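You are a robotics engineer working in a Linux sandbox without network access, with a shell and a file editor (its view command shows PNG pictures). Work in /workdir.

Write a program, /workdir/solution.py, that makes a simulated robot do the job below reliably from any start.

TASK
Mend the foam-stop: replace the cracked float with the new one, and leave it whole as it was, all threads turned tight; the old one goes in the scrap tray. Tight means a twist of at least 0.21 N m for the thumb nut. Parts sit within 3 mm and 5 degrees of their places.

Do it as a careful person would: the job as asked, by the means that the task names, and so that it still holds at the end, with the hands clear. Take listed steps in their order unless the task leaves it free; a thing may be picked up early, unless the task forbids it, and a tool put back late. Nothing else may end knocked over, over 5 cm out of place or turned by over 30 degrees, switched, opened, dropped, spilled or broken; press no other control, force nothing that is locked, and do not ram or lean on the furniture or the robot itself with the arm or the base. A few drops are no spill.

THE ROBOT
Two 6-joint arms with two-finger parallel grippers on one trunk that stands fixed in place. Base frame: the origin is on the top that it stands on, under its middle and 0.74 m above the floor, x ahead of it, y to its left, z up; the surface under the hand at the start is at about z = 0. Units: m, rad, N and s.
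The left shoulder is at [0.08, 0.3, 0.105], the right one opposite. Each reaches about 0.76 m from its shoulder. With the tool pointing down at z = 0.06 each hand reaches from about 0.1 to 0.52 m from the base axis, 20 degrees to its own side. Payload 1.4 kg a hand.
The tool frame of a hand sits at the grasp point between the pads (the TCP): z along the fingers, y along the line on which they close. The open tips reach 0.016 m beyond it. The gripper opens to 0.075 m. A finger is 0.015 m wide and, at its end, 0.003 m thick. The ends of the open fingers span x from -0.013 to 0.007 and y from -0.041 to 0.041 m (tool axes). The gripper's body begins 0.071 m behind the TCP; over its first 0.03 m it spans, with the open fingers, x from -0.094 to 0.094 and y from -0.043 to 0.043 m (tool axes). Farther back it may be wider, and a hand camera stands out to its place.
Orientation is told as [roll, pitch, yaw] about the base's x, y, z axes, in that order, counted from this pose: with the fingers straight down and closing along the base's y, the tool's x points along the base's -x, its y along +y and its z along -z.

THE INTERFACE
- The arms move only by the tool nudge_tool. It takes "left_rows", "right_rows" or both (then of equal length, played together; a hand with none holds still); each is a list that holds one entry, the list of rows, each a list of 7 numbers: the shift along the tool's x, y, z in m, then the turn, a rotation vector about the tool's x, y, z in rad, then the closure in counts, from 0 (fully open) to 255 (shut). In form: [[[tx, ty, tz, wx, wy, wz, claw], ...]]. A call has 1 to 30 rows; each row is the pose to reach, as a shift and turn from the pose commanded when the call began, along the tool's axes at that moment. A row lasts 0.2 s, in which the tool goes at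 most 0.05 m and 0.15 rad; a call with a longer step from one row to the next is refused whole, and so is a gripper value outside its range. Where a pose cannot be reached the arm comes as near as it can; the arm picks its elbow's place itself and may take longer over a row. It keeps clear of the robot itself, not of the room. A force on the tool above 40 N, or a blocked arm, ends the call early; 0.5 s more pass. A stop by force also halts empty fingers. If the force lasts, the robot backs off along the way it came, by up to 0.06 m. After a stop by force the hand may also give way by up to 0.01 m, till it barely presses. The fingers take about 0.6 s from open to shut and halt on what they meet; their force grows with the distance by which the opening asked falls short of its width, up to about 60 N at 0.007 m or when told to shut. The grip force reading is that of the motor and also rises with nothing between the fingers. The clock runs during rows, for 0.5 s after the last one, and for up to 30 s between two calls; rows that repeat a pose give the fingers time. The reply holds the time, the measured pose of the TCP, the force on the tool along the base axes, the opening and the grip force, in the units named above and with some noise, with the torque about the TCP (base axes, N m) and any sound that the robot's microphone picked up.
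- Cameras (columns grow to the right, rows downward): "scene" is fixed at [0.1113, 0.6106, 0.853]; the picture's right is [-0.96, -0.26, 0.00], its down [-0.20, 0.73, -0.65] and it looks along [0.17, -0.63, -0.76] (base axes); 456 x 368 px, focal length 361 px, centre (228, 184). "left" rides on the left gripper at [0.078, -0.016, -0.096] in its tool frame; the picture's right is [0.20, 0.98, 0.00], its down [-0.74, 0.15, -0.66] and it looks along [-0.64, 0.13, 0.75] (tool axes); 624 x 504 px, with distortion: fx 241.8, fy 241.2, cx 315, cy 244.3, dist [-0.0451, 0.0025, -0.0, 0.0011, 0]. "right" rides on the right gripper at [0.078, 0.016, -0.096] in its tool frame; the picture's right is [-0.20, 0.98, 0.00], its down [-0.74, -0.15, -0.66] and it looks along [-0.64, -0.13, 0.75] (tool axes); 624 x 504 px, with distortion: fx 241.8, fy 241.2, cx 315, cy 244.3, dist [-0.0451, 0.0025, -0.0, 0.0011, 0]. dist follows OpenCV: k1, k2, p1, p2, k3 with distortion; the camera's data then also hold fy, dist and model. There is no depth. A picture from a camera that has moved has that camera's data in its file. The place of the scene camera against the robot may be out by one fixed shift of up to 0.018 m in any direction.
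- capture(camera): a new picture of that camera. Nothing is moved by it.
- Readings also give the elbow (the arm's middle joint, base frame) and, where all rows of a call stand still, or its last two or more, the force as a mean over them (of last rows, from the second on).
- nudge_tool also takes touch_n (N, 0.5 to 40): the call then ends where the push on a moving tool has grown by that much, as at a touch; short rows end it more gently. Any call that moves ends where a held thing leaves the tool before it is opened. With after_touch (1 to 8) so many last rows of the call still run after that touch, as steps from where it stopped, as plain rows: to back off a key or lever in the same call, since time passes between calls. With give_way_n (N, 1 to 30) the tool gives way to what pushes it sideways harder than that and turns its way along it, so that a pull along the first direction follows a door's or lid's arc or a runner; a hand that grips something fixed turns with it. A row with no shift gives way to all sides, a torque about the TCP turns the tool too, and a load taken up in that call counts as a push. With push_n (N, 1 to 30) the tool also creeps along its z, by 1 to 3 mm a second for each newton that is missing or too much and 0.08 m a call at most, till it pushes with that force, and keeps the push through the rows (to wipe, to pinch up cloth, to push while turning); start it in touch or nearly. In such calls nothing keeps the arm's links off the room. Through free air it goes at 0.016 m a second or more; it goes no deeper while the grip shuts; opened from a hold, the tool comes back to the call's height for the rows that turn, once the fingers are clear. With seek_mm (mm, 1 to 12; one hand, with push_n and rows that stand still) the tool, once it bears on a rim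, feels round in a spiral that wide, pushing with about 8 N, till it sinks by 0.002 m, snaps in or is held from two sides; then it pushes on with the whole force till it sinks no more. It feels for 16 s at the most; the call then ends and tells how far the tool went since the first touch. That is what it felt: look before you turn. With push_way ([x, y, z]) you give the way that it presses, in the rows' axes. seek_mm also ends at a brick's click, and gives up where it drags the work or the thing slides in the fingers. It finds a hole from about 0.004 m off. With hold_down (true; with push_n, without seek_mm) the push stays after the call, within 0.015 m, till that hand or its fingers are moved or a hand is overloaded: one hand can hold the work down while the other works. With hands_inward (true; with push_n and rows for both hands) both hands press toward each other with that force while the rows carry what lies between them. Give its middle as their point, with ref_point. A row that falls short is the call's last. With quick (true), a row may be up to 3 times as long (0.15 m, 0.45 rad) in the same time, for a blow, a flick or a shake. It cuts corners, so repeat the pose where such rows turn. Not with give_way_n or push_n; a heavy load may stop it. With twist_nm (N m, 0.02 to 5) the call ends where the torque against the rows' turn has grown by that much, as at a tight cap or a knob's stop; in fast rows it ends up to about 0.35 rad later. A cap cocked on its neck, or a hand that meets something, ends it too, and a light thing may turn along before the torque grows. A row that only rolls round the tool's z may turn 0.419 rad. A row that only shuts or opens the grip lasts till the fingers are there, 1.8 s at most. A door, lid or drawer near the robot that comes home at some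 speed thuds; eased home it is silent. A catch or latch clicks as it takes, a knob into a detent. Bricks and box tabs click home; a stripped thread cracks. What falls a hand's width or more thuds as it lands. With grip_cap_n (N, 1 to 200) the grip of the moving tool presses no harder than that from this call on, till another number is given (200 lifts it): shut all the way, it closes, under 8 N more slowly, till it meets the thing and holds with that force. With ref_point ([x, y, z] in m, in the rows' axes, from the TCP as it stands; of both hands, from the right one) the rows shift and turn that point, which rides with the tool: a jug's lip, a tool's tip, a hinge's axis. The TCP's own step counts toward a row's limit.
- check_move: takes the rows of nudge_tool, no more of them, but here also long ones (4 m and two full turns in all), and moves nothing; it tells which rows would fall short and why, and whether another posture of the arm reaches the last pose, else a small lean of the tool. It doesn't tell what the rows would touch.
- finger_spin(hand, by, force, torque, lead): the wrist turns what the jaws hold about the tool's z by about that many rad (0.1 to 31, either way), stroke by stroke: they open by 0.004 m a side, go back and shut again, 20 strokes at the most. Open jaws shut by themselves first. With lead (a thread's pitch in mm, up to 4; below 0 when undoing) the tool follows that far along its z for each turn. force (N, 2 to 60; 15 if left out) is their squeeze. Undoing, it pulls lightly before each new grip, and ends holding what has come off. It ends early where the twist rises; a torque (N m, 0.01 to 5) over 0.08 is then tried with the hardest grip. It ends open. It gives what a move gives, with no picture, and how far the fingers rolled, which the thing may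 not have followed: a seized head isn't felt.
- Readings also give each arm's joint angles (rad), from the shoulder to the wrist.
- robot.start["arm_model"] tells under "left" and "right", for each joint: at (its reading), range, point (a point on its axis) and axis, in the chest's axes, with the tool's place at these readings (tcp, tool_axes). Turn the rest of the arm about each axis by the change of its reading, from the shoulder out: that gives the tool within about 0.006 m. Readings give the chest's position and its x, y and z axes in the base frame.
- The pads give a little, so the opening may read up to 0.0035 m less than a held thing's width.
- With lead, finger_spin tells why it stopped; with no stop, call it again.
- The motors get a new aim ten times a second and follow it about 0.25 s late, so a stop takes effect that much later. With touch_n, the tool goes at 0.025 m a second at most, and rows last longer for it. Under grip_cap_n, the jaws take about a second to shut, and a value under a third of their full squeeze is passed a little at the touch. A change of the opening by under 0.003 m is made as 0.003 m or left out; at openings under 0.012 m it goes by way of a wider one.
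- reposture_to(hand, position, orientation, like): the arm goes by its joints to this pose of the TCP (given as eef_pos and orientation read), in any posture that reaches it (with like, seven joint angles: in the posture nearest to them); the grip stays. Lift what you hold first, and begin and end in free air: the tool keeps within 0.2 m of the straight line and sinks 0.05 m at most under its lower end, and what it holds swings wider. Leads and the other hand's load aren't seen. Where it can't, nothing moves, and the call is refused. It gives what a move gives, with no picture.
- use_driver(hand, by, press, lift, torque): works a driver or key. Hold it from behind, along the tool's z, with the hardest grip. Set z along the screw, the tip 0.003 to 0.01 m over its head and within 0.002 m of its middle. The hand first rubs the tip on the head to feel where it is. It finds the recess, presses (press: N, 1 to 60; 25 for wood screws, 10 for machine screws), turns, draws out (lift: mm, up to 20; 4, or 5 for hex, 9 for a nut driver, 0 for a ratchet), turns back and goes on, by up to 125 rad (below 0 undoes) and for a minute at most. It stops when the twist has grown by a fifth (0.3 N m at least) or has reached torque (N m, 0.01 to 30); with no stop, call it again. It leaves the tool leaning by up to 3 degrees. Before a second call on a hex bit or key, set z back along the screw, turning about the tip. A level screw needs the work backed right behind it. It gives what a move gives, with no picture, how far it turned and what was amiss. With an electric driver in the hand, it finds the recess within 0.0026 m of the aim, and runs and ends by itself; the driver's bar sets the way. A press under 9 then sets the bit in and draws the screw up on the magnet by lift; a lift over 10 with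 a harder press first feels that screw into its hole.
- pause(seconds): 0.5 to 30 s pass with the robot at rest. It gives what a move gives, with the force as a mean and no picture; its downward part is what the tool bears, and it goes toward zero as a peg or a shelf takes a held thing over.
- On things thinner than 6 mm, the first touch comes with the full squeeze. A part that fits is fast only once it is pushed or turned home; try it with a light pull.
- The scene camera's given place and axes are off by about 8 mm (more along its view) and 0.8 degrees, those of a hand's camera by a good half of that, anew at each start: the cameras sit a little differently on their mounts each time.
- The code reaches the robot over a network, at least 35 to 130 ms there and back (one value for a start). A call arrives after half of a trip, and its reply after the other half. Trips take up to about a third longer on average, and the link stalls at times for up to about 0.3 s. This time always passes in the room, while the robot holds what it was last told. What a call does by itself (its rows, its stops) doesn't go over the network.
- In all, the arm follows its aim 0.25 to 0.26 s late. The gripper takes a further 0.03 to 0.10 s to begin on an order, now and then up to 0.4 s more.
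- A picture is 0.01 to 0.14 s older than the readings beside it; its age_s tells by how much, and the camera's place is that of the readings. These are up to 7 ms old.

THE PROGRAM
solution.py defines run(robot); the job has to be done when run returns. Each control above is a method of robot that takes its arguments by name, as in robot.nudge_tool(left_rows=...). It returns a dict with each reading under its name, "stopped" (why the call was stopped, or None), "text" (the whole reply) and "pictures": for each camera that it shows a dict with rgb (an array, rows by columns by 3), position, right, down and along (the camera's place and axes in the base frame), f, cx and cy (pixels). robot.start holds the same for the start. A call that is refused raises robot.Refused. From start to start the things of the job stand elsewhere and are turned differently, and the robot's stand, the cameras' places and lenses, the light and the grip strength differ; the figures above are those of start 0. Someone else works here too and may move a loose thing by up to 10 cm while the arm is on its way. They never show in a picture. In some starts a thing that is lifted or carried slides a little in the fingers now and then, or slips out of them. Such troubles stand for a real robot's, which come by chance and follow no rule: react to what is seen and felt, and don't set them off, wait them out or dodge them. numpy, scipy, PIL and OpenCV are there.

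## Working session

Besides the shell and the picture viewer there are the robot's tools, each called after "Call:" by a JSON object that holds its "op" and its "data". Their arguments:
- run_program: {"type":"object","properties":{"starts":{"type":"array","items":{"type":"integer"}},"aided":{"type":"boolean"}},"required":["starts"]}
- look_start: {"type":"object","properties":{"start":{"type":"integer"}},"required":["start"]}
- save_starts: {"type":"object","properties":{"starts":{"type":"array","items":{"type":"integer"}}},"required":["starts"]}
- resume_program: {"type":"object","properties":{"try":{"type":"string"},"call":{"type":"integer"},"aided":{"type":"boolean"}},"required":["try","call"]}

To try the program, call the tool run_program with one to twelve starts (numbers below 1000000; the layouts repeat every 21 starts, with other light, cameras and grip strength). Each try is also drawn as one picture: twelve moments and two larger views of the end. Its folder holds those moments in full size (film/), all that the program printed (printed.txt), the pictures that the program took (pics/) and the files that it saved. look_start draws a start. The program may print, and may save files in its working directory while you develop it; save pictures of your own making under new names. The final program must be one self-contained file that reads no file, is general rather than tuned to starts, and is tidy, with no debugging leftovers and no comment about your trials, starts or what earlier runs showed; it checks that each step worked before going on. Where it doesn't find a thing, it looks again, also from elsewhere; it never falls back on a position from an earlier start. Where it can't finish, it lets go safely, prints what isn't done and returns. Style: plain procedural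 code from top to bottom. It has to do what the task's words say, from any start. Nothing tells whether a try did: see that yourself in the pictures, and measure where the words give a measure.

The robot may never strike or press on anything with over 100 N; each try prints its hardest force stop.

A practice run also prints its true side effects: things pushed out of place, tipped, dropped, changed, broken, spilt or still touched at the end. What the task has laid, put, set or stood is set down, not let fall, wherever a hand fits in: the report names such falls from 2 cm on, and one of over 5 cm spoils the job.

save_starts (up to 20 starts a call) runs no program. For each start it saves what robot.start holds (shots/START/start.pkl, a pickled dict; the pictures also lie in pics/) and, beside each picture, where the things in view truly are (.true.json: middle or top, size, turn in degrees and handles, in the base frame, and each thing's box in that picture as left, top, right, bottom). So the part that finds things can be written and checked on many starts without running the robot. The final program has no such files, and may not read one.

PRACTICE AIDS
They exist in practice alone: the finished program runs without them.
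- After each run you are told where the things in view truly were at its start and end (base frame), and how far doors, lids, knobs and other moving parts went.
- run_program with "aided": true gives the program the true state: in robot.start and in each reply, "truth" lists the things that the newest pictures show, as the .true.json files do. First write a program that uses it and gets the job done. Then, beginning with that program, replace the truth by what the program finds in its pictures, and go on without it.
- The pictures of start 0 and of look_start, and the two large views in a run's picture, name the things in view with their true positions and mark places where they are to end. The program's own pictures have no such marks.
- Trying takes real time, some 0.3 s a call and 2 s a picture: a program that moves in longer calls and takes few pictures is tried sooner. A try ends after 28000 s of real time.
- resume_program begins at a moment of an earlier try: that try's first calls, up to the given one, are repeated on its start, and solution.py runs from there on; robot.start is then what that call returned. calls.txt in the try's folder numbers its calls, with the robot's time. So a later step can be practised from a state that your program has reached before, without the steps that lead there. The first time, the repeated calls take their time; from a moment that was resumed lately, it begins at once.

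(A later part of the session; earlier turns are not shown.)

```bash
cd /workdir/dev; cat p3_arm.py
```

```text
from p2_vis import *
# ---- cut

# Shapes of the foam-stop, with the origin on its axis at the table top.
PLATE = box([-50, 50], [-70, 70], [3.2, 3.3])
BARBS = box([-6, 6], [-62, 62], [16, 30])
BODY = lathe((31, 3.3), (31, 40.5), (29, 42))
TUBE = lathe((26.5, 42), (26.5, 132))
LID = lathe((28, 132), (28, 146), (25.8, 148))
KNOB = lathe((16, 156), (16, 168))
WHOLE = [(PLATE, "steel"), (BARBS, None), (BODY, "blue"), (TUBE, None), (LID, "blue"), (KNOB, None)]
BARE = [(PLATE, "steel"), (BARBS, None), (BODY, "blue")]

# What is unknown of an arm: joint zeros, camera shift and turn, sag of three joints, place of its foot.
ARM_DOUBT = np.r_[np.array([0.7, 0.8, 0.8, 2, 2, 2]) * DEG, [0.0035] * 3, [0.4 * DEG] * 3,
                  np.array([0.06, 0.1, 0.2]) * DEG, [0.0015] * 3]
USUAL_SAG = np.array([0.05, 0.08, 0.15]) * DEG
PLAY = np.array([0.13, 0.04, 0.04, 0.04, 0.04, 0.04]) * DEG
SLOT = {"right": slice(3, 21), "left": slice(21, 39)}


class GiveUp(Exception):
    pass


def new_job(robot):
    return SimpleNamespace(robot=robot, reply=robot.start, model=robot.start["arm_model"],
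                           chest=np.array(robot.start["chest position"]), claw={"left": 0, "right": 0},
                           fix=np.zeros(39), doubt=np.r_[0.03, 0.03, 0.1, ARM_DOUBT, ARM_DOUBT], sightings=[],
                           cov=np.diag(np.r_[0.03, 0.03, 0.1, ARM_DOUBT, ARM_DOUBT] ** 2), unit=np.eye(4),
                           held={"left": None, "right": None}, parts=new_parts(), views=[], done=[])


def joints(job, hand):
    return np.array(job.reply[hand + "_joint angles"])[JOINTS]


def posture(job, hand, q):
    """Joint points, joint axes and the rough load on each joint."""
    T, points, axes = chain(job.model[hand], job.chest, q)
    weights = [(1, (points[1] + points[2]) / 2, 14), (2, (points[2] + points[3]) / 2, 10), (3, points[4], 4),
               (4, points[5], 3), (5, 0.7 * points[5] + 0.3 * T[:3, 3], 7)]
    load = [sum(np.cross(c - points[j], -w * UP) @ axes[j] for k, c, w in weights if k >= j) for j in (1, 2, 3)]
    return points, axes, np.array(load)


def bend(stance, turns):
    T = np.eye(4)
    for p, a, turn in zip(stance[0], stance[1], turns):
        R = rot(a * turn)
        T = T @ frame(p - R @ p, R)
    return T


def correction(stance, fix):
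    """Takes a pose as read to the true one."""
    turns = fix[:6].copy()
    turns[1:4] += (USUAL_SAG + fix[12:15]) * stance[2]
    return frame(fix[15:18]) @ bend(stance, turns)


def tool(job, hand):
    return correction(posture(job, hand, joints(job, hand)), job.fix[SLOT[hand]]) @ read_pose(job.reply, hand)


def mount(shot, fix):
    return frame(fix[6:9]) @ shot["mount"] @ frame(R=rot(fix[9:12]))


def unit_pose(job, fix=None):
    fix = job.fix if fix is None else fix
    return frame([fix[0], fix[1], 0]) @ job.unit @ frame(R=rot([0, 0, fix[2]]))


def camera(job, shot, fix=None):
    own = (job.fix if fix is None else fix)[SLOT[shot["hand"]]]
    return correction(shot["stance"], own) @ shot["read"] @ mount(shot, own)


def predict(job, shot, what, fix):
    """Where the foam-stop or the hand's own tool should lie in the camera's frame."""
    if what == "tool":
        return inv(mount(shot, fix[SLOT[shot["hand"]]]))
    return inv(camera(job, shot, fix)) @ unit_pose(job, fix)


def slope(job, shot, what):
    T, J = predict(job, shot, what, job.fix), np.zeros((6, len(job.fix)))
    own = np.arange(len(job.fix))[SLOT[shot["hand"]]]
    for k in own[6:12] if what == "tool" else np.r_[0, 1, 2, own]:
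        fix = job.fix.copy()
        fix[k] += 1e-5
        J[:, k] = gap(T, predict(job, shot, what, fix)) / 1e-5
    return T, J


def play_cov(job, shot, what):
    """Scatter from picture to picture that no calibration removes."""
    cov = np.diag([1.5e-4] * 3 + [0.001] * 3) ** 2
    if what == "tool":
        return cov
    U = unit_pose(job)
    J = np.array([gap(U, bend(shot["stance"], d) @ U) for d in np.eye(6) * 1e-4]).T / 1e-4
    return cov + J @ np.diag(PLAY ** 2) @ J.T


def calibrate(job):
    """Fits both arms' errors and the foam-stop's place to all sightings so far."""
    for _ in range(2):
        H = np.diag(job.doubt ** -2.0)
        b = -job.fix / job.doubt ** 2
        for shot, what, seen, weight in job.sightings:
            T, J = slope(job, shot, what)
            miss = gap(T, seen)
            weight = weight / (1 + miss @ weight @ miss / 40) if shot.get("known") else weight
            H += J.T @ weight @ J
            b += J.T @ weight @ miss
        job.fix = job.fix + np.linalg.solve(H, b)
    for sighting in job.sightings:
        sighting[0]["known"] = True
    job.cov = np.linalg.inv(H)


def finger_shapes(opening):
    o = opening * 500
    tips = [np.r_[box([-8.5, 5.4], [s * (o + 0.7), s * (o + 2.9)], [15.9]),
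                  box([-13.5, 6.5], [s * (o - 0.6), s * (o + 7.7)], [-8])] for s in (1, -1)]
    roots = [np.r_[box([-13.5, 6.5], [s * (o - 0.6), s * (o + 7.7)], [-8]),
                   box([-24, 18], [s * (o - 1), s * (o + 32)], [-70])] for s in (1, -1)]
    return tips, roots + [box([-30, 25], [-60, 60], [-110, -70])]


def look(job, hand):
    pic = job.robot.capture(camera=hand)["pictures"][hand]
    read = read_pose(job.reply, hand)
    view = make_view(pic)
    view["shot"] = {"hand": hand, "read": read, "mount": inv(read) @ camera_pose(pic),
                    "stance": posture(job, hand, joints(job, hand))}
    view["opening"] = job.reply[hand + "_opening"]
    job.views = job.views[-9:] + [view]
    return refresh(job, view)


def refresh(job, view):
    """Puts the present calibration into a view: the camera's true pose and the pixels that the hand hides."""
    view["camera"] = camera(job, view["shot"])
    view["tool"] = predict(job, view["shot"], "tool", job.fix)
    view["hidden"] = np.zeros(view["rgb"].shape[:2], np.uint8)
    for X in sum(finger_shapes(view["opening"]), []):
        paint(view["pic"], view["tool"], X, view["hidden"], 2)
    return view


def sight(job, view, what, shapes, least=80, start=None):
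    """Fits the foam-stop or the fingertips in a view and, where the fit is good, calibrates with it."""
    shot = view["shot"]
    T, J = slope(job, shot, what)
    noise = play_cov(job, shot, what)
    cov = J @ job.cov @ J.T + noise
    pixels = 2 * view["pic"]["f"] * np.sqrt(np.trace(cov[:3, :3])) / np.linalg.norm(T[:3, 3])
    search = 0 if pixels < 6 or start is not None else 2 * int(min(pixels, 12 if what == "tool" else 40) / 2)
    fit = fit_pose(view, shapes, T, 2 * cov, search, start)
    dbg(view, fit, what)
    if fit["count"] < least or fit["share"] < 0.55:
        return None
    own = np.linalg.inv(fit["info"] + np.eye(6) * 100)
    job.sightings.append((shot, what, fit["T"] @ step(own @ fit["pull"]), np.linalg.inv(3 * own + noise)))
    calibrate(job)
    refresh(job, view)
    return fit


def sight_fingers(job, view):
    tips, roots = finger_shapes(view["opening"])
    hidden = np.zeros_like(view["hidden"])
    for X in tips:
        paint(view["pic"], view["tool"], np.r_[X[4:], X[4:] + [0, 0, 0.002], X[4:] * [1, 1, 5]], hidden, 3)
    fit = sight(job, dict(view, hidden=hidden), "tool", [(X, "dark") for X in tips], least=30)
    refresh(job, view)
    return fit


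def solve_joints(job, hand, T, q=None):
    """Joint angles that come nearest to a pose as read, and how far they stay from it."""
    model = job.model[hand]
    low, high = np.array(model["range"])[JOINTS].T
    q = joints(job, hand) if q is None else q
    for _ in range(30):
        now, points, axes = chain(model, job.chest, q)
        miss = np.r_[T[:3, 3] - now[:3, 3], 0.2 * rotvec(T[:3, :3] @ now[:3, :3].T)]
        if np.linalg.norm(miss) < 2e-5:
            break
        J = np.r_[np.cross(axes, now[:3, 3] - points).T, 0.2 * axes.T]
        d = J.T @ np.linalg.solve(J @ J.T + 1e-5 * np.eye(6), miss)
        q = np.clip(q + d * min(1, 0.4 / np.abs(d).max()), low + 0.004, high - 0.004)
    return q, np.linalg.norm(miss)


def as_read(job, hand, T, q=None):
    """The reading at which the tool truly has pose T, its joint angles and its shortfall."""
    read = T
    for _ in range(3):
        q, short = solve_joints(job, hand, read, q)
        read = inv(correction(posture(job, hand, q), job.fix[SLOT[hand]])) @ T
    return read, q, short


def reachable(job, hand, T):
    return as_read(job, hand, T)[2] < 3e-4


def send(job, hand, rows, **options):
    job.reply = job.robot.nudge_tool(**{hand + "_rows": [rows]}, **options)
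    job.claw[hand] = rows[-1][6]
    return job.reply["stopped"]


def swung(job, hand, angle):
    """A turn about the upright through the arm's foot."""
    foot, R = foot_of(job, hand), rot([0, 0, angle])
    return frame(foot - R @ foot, R)


def move(job, hand, goal, pace=0.03, claw=None, **options):
    """Goes to a true pose, swinging round the arm's foot; pace is the length of a row. Returns why it stopped."""
    claw = job.claw[hand] if claw is None else claw
    while True:
        here, read, q = tool(job, hand), read_pose(job.reply, hand), joints(job, hand)
        swing = heading_to(job, hand, goal[:3, 3]) - heading_to(job, hand, here[:3, 3])
        d, whole = gap(here, swung(job, hand, -swing) @ goal), gap(here, goal)
        length = max(np.linalg.norm(whole[:3]), abs(swing) * np.linalg.norm((here[:3, 3] - foot_of(job, hand))[:2]))
        n = int(np.ceil(max(1, length / pace, (np.linalg.norm(d[3:]) + abs(swing)) / 0.12)))
        rows = []
        for k in range(1, min(n, 28) + 1):
            T, q, _ = as_read(job, hand, swung(job, hand, swing * k / n) @ here @ step(d * k / n), q)
            rows.append([*map(float, gap(read, T)), claw])
        stopped = send(job, hand, rows, **options)
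        if stopped or n <= 28:
            return stopped


def settle(job, hand, goal, within=0.0007, tries=4, **options):
    """Goes to a pose and trims what the joints' friction leaves over."""
    for _ in range(tries):
        stopped = move(job, hand, goal, **options)
        d = gap(tool(job, hand), goal)
        if stopped or (np.linalg.norm(d[:3]) < within and np.linalg.norm(d[3:]) < within * 12):
            return stopped
    return None


def set_claw(job, hand, claw, **options):
    send(job, hand, [[0, 0, 0, 0, 0, 0, claw]], **options)
    return job.reply[hand + "_opening"]


def claw_for(opening):
    return int(np.clip(round(255 * (1 - opening / 0.075)), 0, 255))


def foot_of(job, hand):
    return (np.array(job.model[hand]["point"][0]) + job.chest) * [1, 1, 0]


def heading_to(job, hand, p):
    foot = foot_of(job, hand)
    return np.arctan2(p[1] - foot[1], p[0] - foot[0])


def facing(job, hand, p, tilt, back=0.0, side=0.0, turn=0.0, roll=0.0):
    """Tool pose near p that leans away from the arm's foot; back and side are as seen from there."""
    h = heading_to(job, hand, p)
    return aim(np.asarray(p) + rot([0, 0, h]) @ [-back, side, 0], h + turn, tilt, roll)
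```

```bash
cd /workdir/dev; cat p4_parts.py
```

```text
from p3_arm import *
# ---- cut

ROD_TOP = 0.162
PAD = np.array([0.0, 0.0, 0.005])
TRAY = np.concatenate([lathe((7, 0), (9, 30), n=16) + [x, y, 0] for x in (-0.056, 0.056) for y in (-0.041, 0.041)])


def new_parts():
    """The loose parts, each with its origin under its middle. seat is its height on the foam-stop, grip the
    height on it at which the pads take it, tilt the lean of the hand and width the opening that holds it."""
    def part(name, shapes, radius, height, seat, grip, tilt, width):
        return SimpleNamespace(name=name, shapes=shapes, body=lathe((radius, 0), (radius, height), n=24),
                               radius=radius / 1000, height=height / 1000, seat=seat / 1000, grip=grip / 1000,
                               tilt=tilt * DEG, width=width / 1000, at=None, mounted=name != "new float")
    barrel = lathe((12.5, 0), (16.5, 5), (16.5, 35), (12.5, 40))
    nut = [(lathe((15.6, 8), (15.6, 19), (15, 20)), "dark"), (lathe((3.3, 20)), "bore")]
    cover = [(lathe((28, 7), (28, 21), (25.8, 23)), "blue"), (lathe((3.5, 23)), "bore")]
    rings = [(lathe((26.7, 12), n=96), "white"), (lathe((26.7, 78), n=96), "white")]
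    return [part("thumb nut", nut, 16, 20, 154, 15.5, 9, 31),
            part("cover", cover, 28, 23, 125, 16.5, 15, 55.2),
            part("chamber", rings, 26.5, 90, 42, 75, 25, 51.8),
            part("old float", [(barrel, "dull")], 16.5, 40, 50, 29, 45, 32.2),
            part("new float", [(barrel, "red"), (lathe((4.5, 40)), "bore")], 16.5, 40, 50, 31, 30, 32)]


def unit_shapes(job):
    """The foam-stop as it now stands."""
    nut, cover, chamber = job.parts[:3]
    return WHOLE[:3 + chamber.mounted + cover.mounted + nut.mounted]


def reach_of(job, hand, p):
    return np.linalg.norm((np.asarray(p) - foot_of(job, hand))[:2])


def unit_guesses(job, view):
    """Poses of the foam-stop, in the camera's frame, that put its lid and its body on two blue patches."""
    patches = [(unit(to_rays(view["pic"], middle(hull))[0]), area) for hull, area in blobs(view, "blue", 150)[:10]]
    axes = view["camera"][:3, :3].T
    for (lid, lid_area), (body, body_area) in permutations(patches, 2):
        across, guesses = unit(np.cross(lid, body)), []
        if abs(across @ axes[:, 2]) > 0.2:
            continue
        for lean in np.arange(-6, 7, 2) * DEG:
            up = rot(across * lean) @ unit(axes[:, 2] - across * (across @ axes[:, 2]))
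            far = np.linalg.lstsq(np.c_[lid, -body], 0.117 * up, rcond=None)[0]
            x = unit(np.cross(axes[:, 1], up))
            T = frame(far[0] * lid - 0.14 * up, np.c_[x, np.cross(up, x), up])
            W = view["camera"] @ T
            if far.min() > 0.05 and abs(W[2, 3]) < 0.04 and reach_of(job, "right", W[:3, 3]) < 0.45:
                if 0.5 < lid_area / (seen_area(view, W, LID) + 1) < 2 and body_area > 0.3 * seen_area(view, W, BODY):
                    guesses.append(T)
        if guesses:
            yield max(guesses, key=lambda T: best_shift(view, T, WHOLE[2:], 8)[1])


def guess_unit(job, view):
    """The foam-stop's pose in the picture of a hand that isn't calibrated yet, or None."""
    plate, fits = [WHOLE[0]] + [(X, None) for X, _ in WHOLE[1:]], []
    for T in unit_guesses(job, view):
        T = fit_pose(view, WHOLE[2:], T, [0.02, 0.02, 0.02, 0.05, 0.05, 0.01], 8)["T"]
        turned = [T @ frame(R=rot([0, 0, a])) for a in np.arange(-90, 90, 6) * DEG]
        for T in sorted(turned, key=lambda T: -best_shift(view, T, plate, 6)[1])[:3]:
            fits.append(fit_pose(view, WHOLE, T, [0.02, 0.02, 0.02, 0.05, 0.05, 0.08], 6))
    fits = [f for f in fits if f["share"] > 0.6 and f["count"] >= 100]
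    dbg(view, max(fits, key=lambda f: f["count"]) if fits else {}, "guess unit")
    return max(fits, key=lambda f: f["count"])["T"] if fits else None


def fit_standing(view, part, p, doubt, search):
    """Where a part stands that is expected near p, and how much of its outline shows that; or None."""
    spread = [doubt, doubt, 0.001, 0.01, 0.01, 1e-4]
    fit = fit_pose(view, part.shapes, inv(view["camera"]) @ frame(p), spread, search)
    dbg(view, fit, part.name)
    found = (view["camera"] @ fit["T"])[:3, 3]
    if fit["share"] > 0.6 and fit["count"] >= 25 and abs(found[2] - p[2]) < 0.004:
        return found
    return None


def ring_spots(view, part, near, radius):
    """The places round near at which the chamber's white rings show best."""
    grid = np.arange(-radius, radius, 0.002)
    spots = np.stack(np.meshgrid(grid + near[0], grid + near[1]), -1).reshape(-1, 1, 2)
    eye = view["camera"][:2, 3] - spots
    a = np.arctan2(eye[..., 1], eye[..., 0]) + np.linspace(-1.2, 1.2, 14)
    scores = []
    for X, _ in part.shapes:
        uv = pixels_of(view, np.dstack([spots + part.radius * np.dstack([np.cos(a), np.sin(a)]), 0 * a + X[0, 2]]))
        t = np.gradient(uv, axis=1)
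        n = t[..., ::-1] * [1, -1] / (np.linalg.norm(t, axis=2, keepdims=True) + 1e-9)
        scores.append((np.minimum(contrast(view, "white", uv, n), 0.3) * in_sight(view, uv)).mean(1))
    score, found = np.sum(scores, 0) + np.min(scores, 0), []
    while len(found) < 3 and score.max() > 0.1:
        found.append(np.r_[spots[np.argmax(score), 0], 0])
        score[np.linalg.norm(spots[:, 0] - found[-1][:2], axis=1) < 0.02] = 0
    return found


def without_unit(job, view):
    """The view with the foam-stop and whatever the hand holds marked as hidden."""
    hidden, hand = view["hidden"].copy(), view["shot"]["hand"]
    for X, _ in unit_shapes(job)[2:]:
        paint(view["pic"], inv(view["camera"]) @ unit_pose(job), X, hidden, 4)
    if job.held[hand]:
        paint(view["pic"], view["tool"] @ job.held[hand][1], job.held[hand][0].body, hidden, 4)
    return dict(view, hidden=hidden)


def spot_part(job, view, part):
    """Where a picture shows a part standing on the table, or None."""
    view = without_unit(job, refresh(job, view))
    X, colour = part.shapes[0]
    if colour == "white":
        guesses = ring_spots(view, part, part.at, 0.15)
    else:
        z = X[:, 2].mean()
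        guesses = [(at_height(view, middle(hull), z)[0] - z * UP, area) for hull, area in blobs(view, colour, 80)]
        guesses = [p for p, area in guesses if 0.55 < area / (seen_area(view, frame(p), X) + 1) < 1.45]
    for p in guesses:
        if 0.09 < reach_of(job, "right", p) < 0.52:
            found = fit_standing(view, part, p, 0.008, 6)
            if found is not None:
                return found
    return None


def spot_tray(job, view):
    """The scrap tray's middle as a picture shows it, or None."""
    view = without_unit(job, refresh(job, view))
    for hull, area in blobs(view, "red", 800):
        centre, _, angle = cv2.minAreaRect(at_height(view, hull, 0.02)[:, :2].astype(np.float32))
        p = np.r_[centre, 0]
        if reach_of(job, "left", p) > 0.6 or not 0.4 < area / (seen_area(view, frame(p), TRAY) + 1) < 1.6:
            continue
        fits = [fit_pose(view, [(TRAY, "red")], inv(view["camera"]) @ frame(p, rot([0, 0, (angle + a) * DEG])),
                         [0.02, 0.02, 0.003, 0.02, 0.02, 0.3], 12) for a in (0, 90, 30, 60, 120, 150)]
        fit = max(fits, key=lambda f: f["count"])
        dbg(view, fit, "tray")
        if fit["share"] > 0.5 and fit["count"] >= 40:
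            return (view["camera"] @ fit["T"])[:3, 3] * [1, 1, 0]
    return None


def is_bare(job, view, p, radius):
    """Whether the table shows nothing but its own colour round p."""
    view = without_unit(job, view)
    grid = np.linspace(-1, 1, 21)
    disc = np.array([[x, y, 0] for x in grid for y in grid if x * x + y * y <= 1])
    wide, near = pixels_of(view, p + 0.15 * disc), pixels_of(view, p + radius * disc)
    wide, near = wide[in_sight(view, wide)], near[in_sight(view, near)]
    if len(near) < 0.4 * len(disc):
        return False
    wood = np.median(sample(view["hue"], wide[None])[0], 0)
    odd = (np.abs(sample(view["hue"], near[None])[0] - wood) > [0.2, 0.12]).any(1)
    log("     bare", p * 1000, len(near), odd.mean(), wood)
    return odd.mean() < 0.03


def see_held(job, hand, view):
    """Fits the held part in the hand's picture and notes how it lies in the fingers."""
    part, G = job.held[hand]
    fit = fit_pose(view, part.shapes, view["tool"] @ G, [0.002, 0.0005, 0.002, 0.01, 0.04, 1e-4], 8)
    dbg(view, fit, "held " + part.name)
    log("     in hand shift", gap(G, inv(view["tool"]) @ fit["T"]) * [1e3, 1e3, 1e3, 57.3, 57.3, 57.3])
    if fit["share"] < 0.5 or fit["count"] < 25:
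        return False
    job.held[hand] = (part, inv(view["tool"]) @ fit["T"])
    return True


def see_unit(job, view):
    """The foam-stop's pose as this very picture shows it, or None."""
    held = job.held[view["shot"]["hand"]]
    if held:
        paint(view["pic"], view["tool"] @ held[1], held[0].body, view["hidden"], 4)
    fit = sight(job, view, "unit", unit_shapes(job), least=60)
    refresh(job, view)
    return view["camera"] @ fit["T"] if fit else None
```

```bash
cd /workdir/dev; cat p5_job.py
```

```text
from p4_parts import *
# ---- cut

CARRY = ROD_TOP + 0.012
NUT_SEAT = 0.148
THREAD_TURNS = 6.4
STROKE = 1.9
LEAST_TWIST = 0.21
WANTED_TWIST = 0.36

# Views that calibrate an arm on the foam-stop: height, tilt, distance back, turn and roll of the hand.
VIEWS = {"right": [(0.21, 22, 0.05, 0, 0), (0.15, 30, 0.08, 0, 0), (0.14, 8, 0.07, 0, -30), (0.2, 15, 0.03, 0, 40),
                   (0.195, 10, 0, 0, -40), (0.195, 10, 0, 0, 0)],
         "left": [(0.19, 15, 0.15, 0, 0), (0.15, 30, 0.11, 0, 25), (0.15, 30, 0.11, 0, -25)]}

# Points all over the hand and its camera, in the tool's frame.
HAND = np.concatenate([box(np.linspace(x0, x1, 2 + (x1 - x0) // 20), np.linspace(-y, y, 2 + y // 10), [z])
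                       for z, x0, x1, y in [(16, -9, 6, 36), (-8, -14, 7, 41), (-40, -19, 13, 55), (-70, -25, 20, 70),
                                            (-70, -94, 94, 45), (-100, -94, 100, 45), (-125, 50, 100, 45)]])


class Lost(Exception):
    """The part in hand has left the fingers."""


def check_held(job, hand):
    if job.held[hand] and abs(job.reply[hand + "_opening"] - job.held[hand][0].width) > 0.005:
        state(job, hand, "LOST")
        raise Lost


def leaned(job, hand, T):
    """The pose, leaned away from the arm's foot as far as the wrist needs to reach it."""
    across = np.cross(T[:3, 3] - foot_of(job, hand), UP)
    for lean in np.arange(0, 40, 2) * DEG:
        L = frame(T[:3, 3], rot(unit(across) * lean) @ T[:3, :3])
        if reachable(job, hand, frame(0.001 * UP) @ L):
            return L
    return T


def go(job, hand, goal, **options):
    """Moves through free air and makes sure that the hand got there with what it holds."""
    goal = leaned(job, hand, goal)
    for _ in range(3):
        stopped = move(job, hand, goal, **options)
        if stopped:
            state(job, hand, "STOPPED")
        check_held(job, hand)
        if np.linalg.norm(gap(tool(job, hand), goal)[:3]) < 0.012:
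            return
        state(job, hand, "SHORT of %s" % (goal[:3, 3] * 1000))
    raise GiveUp("the %s hand can't get to where it has to go" % hand)


def feel(job, hand, goal, near=0.003):
    """Goes up or down gently till the hand is near the goal or is held back; returns the height still to go."""
    for _ in range(5):
        before = tool(job, hand)[2, 3]
        move(job, hand, goal, pace=0.005, touch_n=6)
        state(job, hand, "feel %.1f" % (goal[2, 3] * 1000))
        check_held(job, hand)
        now = tool(job, hand)[2, 3]
        if abs(goal[2, 3] - now) < near or abs(now - before) < 0.0015:
            break
    return abs(goal[2, 3] - now)


def raised(T, z):
    return frame([0, 0, z - T[2, 3]]) @ T


def polar(job, hand, heading, reach, z=0.0):
    return foot_of(job, hand) + [reach * np.cos(heading), reach * np.sin(heading), z]


def rise(job, hand, z=0.2):
    """Lifts the hand straight up, above everything on the table."""
    T = tool(job, hand)
    if T[2, 3] < z - 0.015:
        tilt = np.arccos(-T[2, 2])
        if T[2, 3] < 0.1:
            go(job, hand, raised(T, 0.14), pace=0.02)
        go(job, hand, facing(job, hand, [T[0, 3], T[1, 3], z], max(tilt, 12 * DEG)), pace=0.02)


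def lookout(job, hand, heading, reach=0.2):
    rise(job, hand)
    go(job, hand, facing(job, hand, polar(job, hand, heading, reach, 0.21), 16 * DEG))
    return look(job, hand)


def upright(job, hand, p, turn=0.0):
    """Pose of an upright part at p, with its x along the hand's heading."""
    return frame(p, rot([0, 0, heading_to(job, hand, p) + turn]))


def grip_pose(job, hand, part, p, turn=0.0):
    """Tool pose that takes a part which stands at p."""
    return facing(job, hand, p + part.grip * UP, part.tilt, turn=turn) @ frame(-PAD)


def carrying(job, hand, p):
    """Tool pose that holds the part upright at p."""
    return upright(job, hand, p) @ inv(job.held[hand][1])


def held_at(job, hand):
    return (tool(job, hand) @ job.held[hand][1])[:3, 3]


def grasp(job, hand, part, pose):
    """Shuts the fingers on a part that has this pose; tells whether they hold it."""
    opening = set_claw(job, hand, 255, grip_cap_n=25)
    state(job, hand, "shut on " + part.name)
    if abs(opening - part.width) > 0.004:
        set_claw(job, hand, 0)
        return False
    G = inv(tool(job, hand)) @ pose
    G[1, 3] = 0
    job.held[hand] = (part, G)
    return True


def release(job, hand):
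    part, job.held[hand] = job.held[hand][0], None
    set_claw(job, hand, claw_for(part.width + 0.018))


def find_unit(job):
    """Looks round for the foam-stop with the right hand's camera."""
    for heading, reach in [(25, 0.19), (50, 0.19), (0, 0.19), (35, 0.15), (-30, 0.19), (30, 0.25), (-60, 0.19)]:
        view = lookout(job, "right", heading * DEG, reach)
        sight_fingers(job, view)
        T = guess_unit(job, view)
        if T is not None:
            U = view["camera"] @ T
            job.unit = frame([U[0, 3], U[1, 3], 0], rot([0, 0, np.arctan2(U[1, 0], U[0, 0])]))
            if sight(job, view, "unit", WHOLE, start=T):
                return
    raise GiveUp("the foam-stop wasn't found")


def learn_arm(job, hand):
    """Looks at the foam-stop from several sides to learn where this hand truly is."""
    good = 0
    for z, tilt, back, turn, roll in VIEWS[hand] * 2:
        p = unit_pose(job)[:3, 3] + z * UP
        go(job, hand, facing(job, hand, p, tilt * DEG, back, 0, turn * DEG, roll * DEG))
        view = look(job, hand)
        sight_fingers(job, view)
        good += see_unit(job, view) is not None
        if good == len(VIEWS[hand]):
            break
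    y = job.fix[SLOT[hand]]
    log(hand, 'unit', unit_pose(job)[:3, 3] * 1000, 'dq', y[:6] / DEG, 'cam', y[6:9] * 1000, y[9:12] / DEG)
    if good < 3:
        raise GiveUp("the %s hand's camera can't make out the foam-stop" % hand)


def find_part(job, part, views=()):
    """Finds a part on the table, in the given pictures or else by looking round."""
    first = 0.0 if part.at is None else heading_to(job, "right", part.at) / DEG
    places = [(first, 0.2), (-40, 0.2), (55, 0.2), (10, 0.15), (-75, 0.17), (-25, 0.15), (20, 0.3), (-25, 0.3)]
    for view in list(views) + places:
        if not isinstance(view, dict):
            view = lookout(job, "right", view[0] * DEG, view[1])
        p = spot_part(job, view, part)
        if p is not None:
            part.at = p
            log("  found", part.name, p * 1000); tr(job, part)
            return
    raise GiveUp("the %s wasn't found standing on the table" % part.name)


def clearance(job, T, part):
    """How far the hand at pose T stays from the foam-stop and from the other parts on the table."""
    U, P = unit_pose(job), place(T, HAND)
    posts = [(U[:3, 3], 0.032, 0.168)] + [(place(U, [0, y, 0]), 0.02, 0.032) for y in (-0.045, 0.045)]
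    posts += [(o.at, o.radius, o.height) for o in job.parts if o is not part and o.at is not None]
    return min(np.maximum(np.linalg.norm(P[:, :2] - p[:2], axis=1) - r, P[:, 2] - top).min() for p, r, top in posts)


def can_reach(job, hand, poses):
    read, q, rows = read_pose(job.reply, hand), None, []
    for T in poses:
        T, q, _ = as_read(job, hand, T, q)
        rows.append([*map(float, gap(read, T)), job.claw[hand]])
    return not job.robot.check_move(**{hand + "_rows": [rows]}).get(hand + " hand would fall short")


def choose_turn(job, hand, part):
    """The side from which the hand can take a part off the table with the most room."""
    def cost(turn):
        return abs(turn) + 150 * max(0.0, 0.025 - clearance(job, grip_pose(job, hand, part, part.at, turn), part))
    inward = unit(foot_of(job, hand) - part.at) * 0.008 - 0.002 * UP
    for turn in sorted(np.arange(-70, 71, 10) * DEG, key=cost):
        G = grip_pose(job, hand, part, part.at, turn)
        if clearance(job, G, part) > 0 and can_reach(job, hand, [raised(G, 0.15), frame(inward) @ G]):
            log("  turn", turn / DEG, "clear", clearance(job, G, part))
            return turn
    raise GiveUp("the %s stands where the hand can't take it" % part.name)


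def pick_up(job, part):
    """Takes a part from the table with the right hand and lifts it above the rod's tip."""
    hand = "right"
    for _ in range(6):
        rise(job, hand)
        turn = choose_turn(job, hand, part)
        G = grip_pose(job, hand, part, part.at, turn)
        claw = claw_for(part.width + 0.032)
        go(job, hand, raised(grip_pose(job, hand, part, part.at), 0.195), claw=claw)
        if turn:
            go(job, hand, raised(G, 0.15))
        go(job, hand, frame(0.04 * UP) @ G)
        view = look(job, hand)
        p = fit_standing(view, part, part.at, 0.006, 16)
        log(part.name, "seen at", None if p is None else p * 1000); tr(job, part)
        if p is None:
            find_part(job, part, [view])
            continue
        part.at = p
        G = grip_pose(job, hand, part, p, turn)
        settle(job, hand, frame(0.025 * UP) @ G, within=0.003, tries=2)
        feel(job, hand, G)
        settle(job, hand, G, within=0.0015, tries=2, touch_n=6)
        if not grasp(job, hand, part, upright(job, hand, p, turn)):
            continue
        part.at = None
        job.last_seen = p
        if turn:
            go(job, hand, raised(tool(job, hand), 0.15), pace=0.02)
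        go(job, hand, carrying(job, hand, p + CARRY * UP), pace=0.02)
        return
    raise GiveUp("the %s couldn't be picked up" % part.name)


def take_off(job, hand, part):
    """Takes a part on the foam-stop and lifts it clear of the rod; tells whether it came off."""
    U = unit_pose(job)
    if np.linalg.norm(tool(job, hand)[:2, 3] - U[:2, 3]) > 0.01:
        rise(job, hand)
        z, back = (0.195, 0.0) if hand == "right" else (0.12, 0.06)
        go(job, hand, facing(job, hand, U[:3, 3] + z * UP, part.tilt, back), claw=claw_for(part.width + 0.028))
        seen = see_unit(job, look(job, hand))
        U = unit_pose(job) if seen is None else seen
    p = place(U, part.seat * UP)
    G = grip_pose(job, hand, part, p)
    move(job, hand, G, pace=0.012)
    settle(job, hand, G, within=0.001, tries=3)
    if not grasp(job, hand, part, upright(job, hand, p)):
        return False
    if feel(job, hand, carrying(job, hand, place(U, CARRY * UP)), 0.005) > 0.009:
        feel(job, hand, G)
        release(job, hand)
        return False
    part.mounted = False
    tr(job, part)
    return True


def free_spots(job, part):
    """Places on the right arm's outer side that keep the other parts and the way to them free."""
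    taken = [o.at for o in job.parts if o.at is not None]
    if part.height > 0.05:
        taken += [p + 0.1 * unit(foot_of(job, "right") - p) for p in taken]
    for reach in (0.235, 0.3):
        for heading in np.arange(0, -95, -3) * DEG:
            p = polar(job, "right", heading, reach)
            room = clearance(job, grip_pose(job, "right", part, p), part)
            if room > 0.015 and all(np.linalg.norm(p - o) > 0.1 for o in taken):
                yield p


def set_down(job, hand, p):
    """Lowers the held part onto the surface at p and lets go."""
    go(job, hand, carrying(job, hand, p + 0.012 * UP), pace=0.015)
    if feel(job, hand, carrying(job, hand, p - 0.004 * UP), 0.0055) > 0.012:
        raise GiveUp("something is in the way under the %s" % job.held[hand][0].name)
    p = np.r_[held_at(job, hand)[:2], p[2]]
    release(job, hand)
    return p


def put_aside(job, part):
    """Sets the part in the right hand on a bare place of the table."""
    hand, blocked = "right", []
    for p in free_spots(job, part):
        if any(np.linalg.norm(p - b) < 0.05 for b in blocked):
            continue
        go(job, hand, carrying(job, hand, p + CARRY * UP))
        go(job, hand, carrying(job, hand, p + 0.065 * UP))
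        view = look(job, hand)
        see_held(job, hand, view)
        if is_bare(job, view, p, 0.045):
            part.at = set_down(job, hand, p)
            go(job, hand, frame(0.045 * UP) @ tool(job, hand), pace=0.015)
            view = look(job, hand)
            p = fit_standing(view, part, part.at, 0.004, 10)
            tr(job, part)
            if p is None:
                find_part(job, part, [view])
            else:
                part.at = p
            return
        blocked.append(p)
        go(job, hand, carrying(job, hand, p + CARRY * UP))
    raise GiveUp("there is no free place for the %s" % part.name)


def is_seated(job, view, part, z):
    """Whether the picture shows the part on the foam-stop with its underside at height z."""
    U = see_unit(job, view)
    U = unit_pose(job) if U is None else U
    fit = fit_pose(view, part.shapes, inv(view["camera"]) @ U @ frame(z * UP), [7e-4, 7e-4, 0.005, 0.015, 0.015, 1e-4], 8)
    dbg(view, fit, "seated " + part.name)
    off = (inv(U) @ view["camera"] @ fit["T"])[:3, 3] - z * UP
    log("     seated", part.name, off * 1000); tr(job, part)
    return fit["share"] > 0.45 and fit["count"] >= 20 and np.linalg.norm(off) < 0.003


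def thread_on(job, part):
    """Lowers the part in the right hand over the rod onto its seat and lets go."""
    hand = "right"
    mouth = 0.05 if part.name == "chamber" else ROD_TOP
    go(job, hand, carrying(job, hand, place(unit_pose(job), CARRY * UP)))
    for miss in [(0, 0), (0, 0), (1.5, 0), (-1.5, 0), (0, 1.5), (0, -1.5), (3, 0), (-3, 0)]:
        go(job, hand, carrying(job, hand, place(unit_pose(job), max(mouth + 0.009, 0.1) * UP)), pace=0.012)
        view = look(job, hand)
        U = see_unit(job, view)
        see_held(job, hand, view)
        tr(job, part)
        U = unit_pose(job) if U is None else U
        U = frame(upright(job, hand, U[:3, 3])[:3, :3] @ [*miss, 0] / 1000) @ U
        for z in ([0.012] if mouth < 0.1 else []) + [0.005, 0.002, -0.002]:
            move(job, hand, carrying(job, hand, place(U, (mouth + z) * UP)), pace=0.005, touch_n=6)
            check_held(job, hand)
            log("     off", (held_at(job, hand) - place(U, (mouth + z) * UP)) * 1000, job.reply["stopped"])
        if feel(job, hand, carrying(job, hand, place(U, (part.seat - 0.002) * UP)), 0.0035) < 0.0055:
            release(job, hand)
            part.mounted = True
            return
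    raise GiveUp("the %s doesn't go onto the foam-stop" % part.name)


def look_at_unit(job, part):
    """A picture of the foam-stop from where this part shows well."""
    rise(job, "right")
    p = unit_pose(job)[:3, 3] + 0.195 * UP
    go(job, "right", facing(job, "right", p, 20 * DEG, 0.03))
    return look(job, "right")


def nut_pose(job):
    """Tool pose round the nut's head, as upright as the arm allows."""
    p = unit_pose(job)[:3, 3] + 0.162 * UP
    for tilt in np.arange(0, 10, 0.5) * DEG:
        G = facing(job, "right", p, tilt) @ frame(-PAD)
        if reachable(job, "right", frame(0.001 * UP) @ G):
            return G
    raise GiveUp("the hand can't stand upright over the thumb nut")


def rolled(job, G):
    return gap(G, tool(job, "right"))[5]


def roll_rows(by, claw, sink=0.0):
    n = max(1, int(np.ceil(abs(by) / 0.41)))
    return [[0, 0, sink * k / n, 0, 0, by * k / n, claw] for k in range(n + 1)]


def regrip(job, G, roll, force):
    """Opens round the nut, rolls the wrist back to this angle and grips again."""
    send(job, "right", roll_rows(roll - rolled(job, G), claw_for(0.044)))
    if np.linalg.norm(gap(G, tool(job, "right"))[:3]) > 0.0015:
        settle(job, "right", G @ frame(R=rot([0, 0, rolled(job, G)])), within=0.0012, tries=2)
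    if abs(set_claw(job, "right", 255, grip_cap_n=force) - job.parts[0].width) > 0.004:
        raise GiveUp("the thumb nut isn't between the fingers")


def stroke(job, G, way, force, **options):
    """Turns the nut as far as the wrist goes, 1 to do it up and -1 to undo it; returns the turns made."""
    regrip(job, G, -way * STROKE, force)
    before = rolled(job, G)
    send(job, "right", roll_rows(way * STROKE - before, 255, way * 0.0006)[1:], **options)
    state(job, "right", "stroke %.2f..%.2f" % (before, rolled(job, G)))
    return abs(rolled(job, G) - before) / (2 * np.pi)


def twist(job):
    return -np.dot(job.reply["right_moment"], tool(job, "right")[:3, 2])


def remove_nut(job):
    """Undoes the thumb nut till it lifts off."""
    nut, G, turns = job.parts[0], nut_pose(job), 0.0
    for extra_turns in (0, 1, 2, 4, 6):
        settle(job, "right", G, pace=0.012, claw=claw_for(0.044))
        while turns < THREAD_TURNS + extra_turns:
            turns += max(0.1, stroke(job, G, -1, 60 if extra_turns or not turns else 25))
        send(job, "right", roll_rows(-rolled(job, G), claw_for(0.044)))
        if take_off(job, "right", nut):
            return
    raise GiveUp("the thumb nut doesn't come off")


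def tighten_nut(job):
    """Runs the thumb nut down and tightens it; returns the twist that was felt."""
    G, turns, idle, most = nut_pose(job), 0.0, [0.04], 0.0
    settle(job, "right", G, pace=0.012)
    while turns < 2 * THREAD_TURNS:
        turns += max(0.1, stroke(job, G, 1, 20, twist_nm=0.12))
        if not job.reply["stopped"] and (len(idle) < 4 or twist(job) < np.median(idle) + 0.12):
            idle.append(twist(job))
            continue
        regrip(job, G, -0.8, 200)
        for _ in range(16):
            send(job, "right", [[0, 0, 0, 0, 0, 0.08, 255]] * 3)
            felt = twist(job) - max(0.0, np.median(idle))
            log("     twist %.2f at %.2f" % (felt, rolled(job, G))); tr(job, job.parts[0])
            most = max(most, felt)
            if felt > WANTED_TWIST or felt < most - 0.15:
                break
        if most > LEAST_TWIST + 0.07:
            break
    set_claw(job, "right", claw_for(0.05))
    move(job, "right", G)
    return most


def scrap(job, part):
    """Sets the part in the left hand into the scrap tray."""
    hand = "left"
    for heading, reach in [(0, 0.26), (-25, 0.26), (25, 0.26), (0, 0.34), (50, 0.26), (0, 0.18), (-45, 0.2)] * 2:
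        p = spot_tray(job, lookout(job, hand, heading * DEG, reach))
        if p is None:
            continue
        go(job, hand, carrying(job, hand, p + 0.09 * UP + 0.05 * unit(foot_of(job, hand) - p)))
        p = spot_tray(job, look(job, hand))
        log("  tray", p); truth(job, "scrap tray")
        if p is not None:
            go(job, hand, carrying(job, hand, p + 0.05 * UP))
            p = set_down(job, hand, p + 0.004 * UP)
            view = lookout(job, hand, heading_to(job, hand, p), reach_of(job, hand, p) - 0.06)
            seen = fit_standing(view, part, p, 0.006, 10)
            log("  in tray", seen); tr(job, part)
            return
    raise GiveUp("the scrap tray wasn't found")


def run(robot):
    job = new_job(robot)
    nut, cover, chamber, old, new = job.parts
    try:
        find_unit(job)
        learn_arm(job, "right")
        find_part(job, new, job.views[::-1])
        rise(job, "right")
        go(job, "right", facing(job, "right", unit_pose(job)[:3, 3] + 0.195 * UP, 10 * DEG))
        keep(job, "found")
        remove_nut(job)
        put_aside(job, nut)
        for part in (cover, chamber):
            if not take_off(job, "right", part):
                raise GiveUp("the %s doesn't come off" % part.name)
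            put_aside(job, part)
        rise(job, "right")
        rise(job, "left")
        go(job, "left", facing(job, "left", polar(job, "left", 0, 0.27, 0.2), 20 * DEG))
        learn_arm(job, "left")
        if not take_off(job, "left", old):
            raise GiveUp("the old float doesn't come off")
        scrap(job, old)
        keep(job, "apart")
        for part in (new, chamber, cover, nut):
            pick_up(job, part)
            thread_on(job, part)
            if part is not nut and not is_seated(job, look_at_unit(job, part), part, part.seat):
                log("NOT SEATED")
        log("TWIST", tighten_nut(job))
        log("NUT SEATED", is_seated(job, look_at_unit(job, nut), nut, NUT_SEAT))
        print("done")
    except (GiveUp, Lost, robot.Refused) as why:
        print("not done:", repr(why))
        extra(job)
        for i in range(2):
            job.reply = robot.pause(seconds=1)
            robot.capture(camera="scene"); look(job, "right"); look(job, "left")
            truth(job, "thumb nut", "chamber cover", "clear chamber", "cracked float", "new float")
        keep(job, "failed")
```

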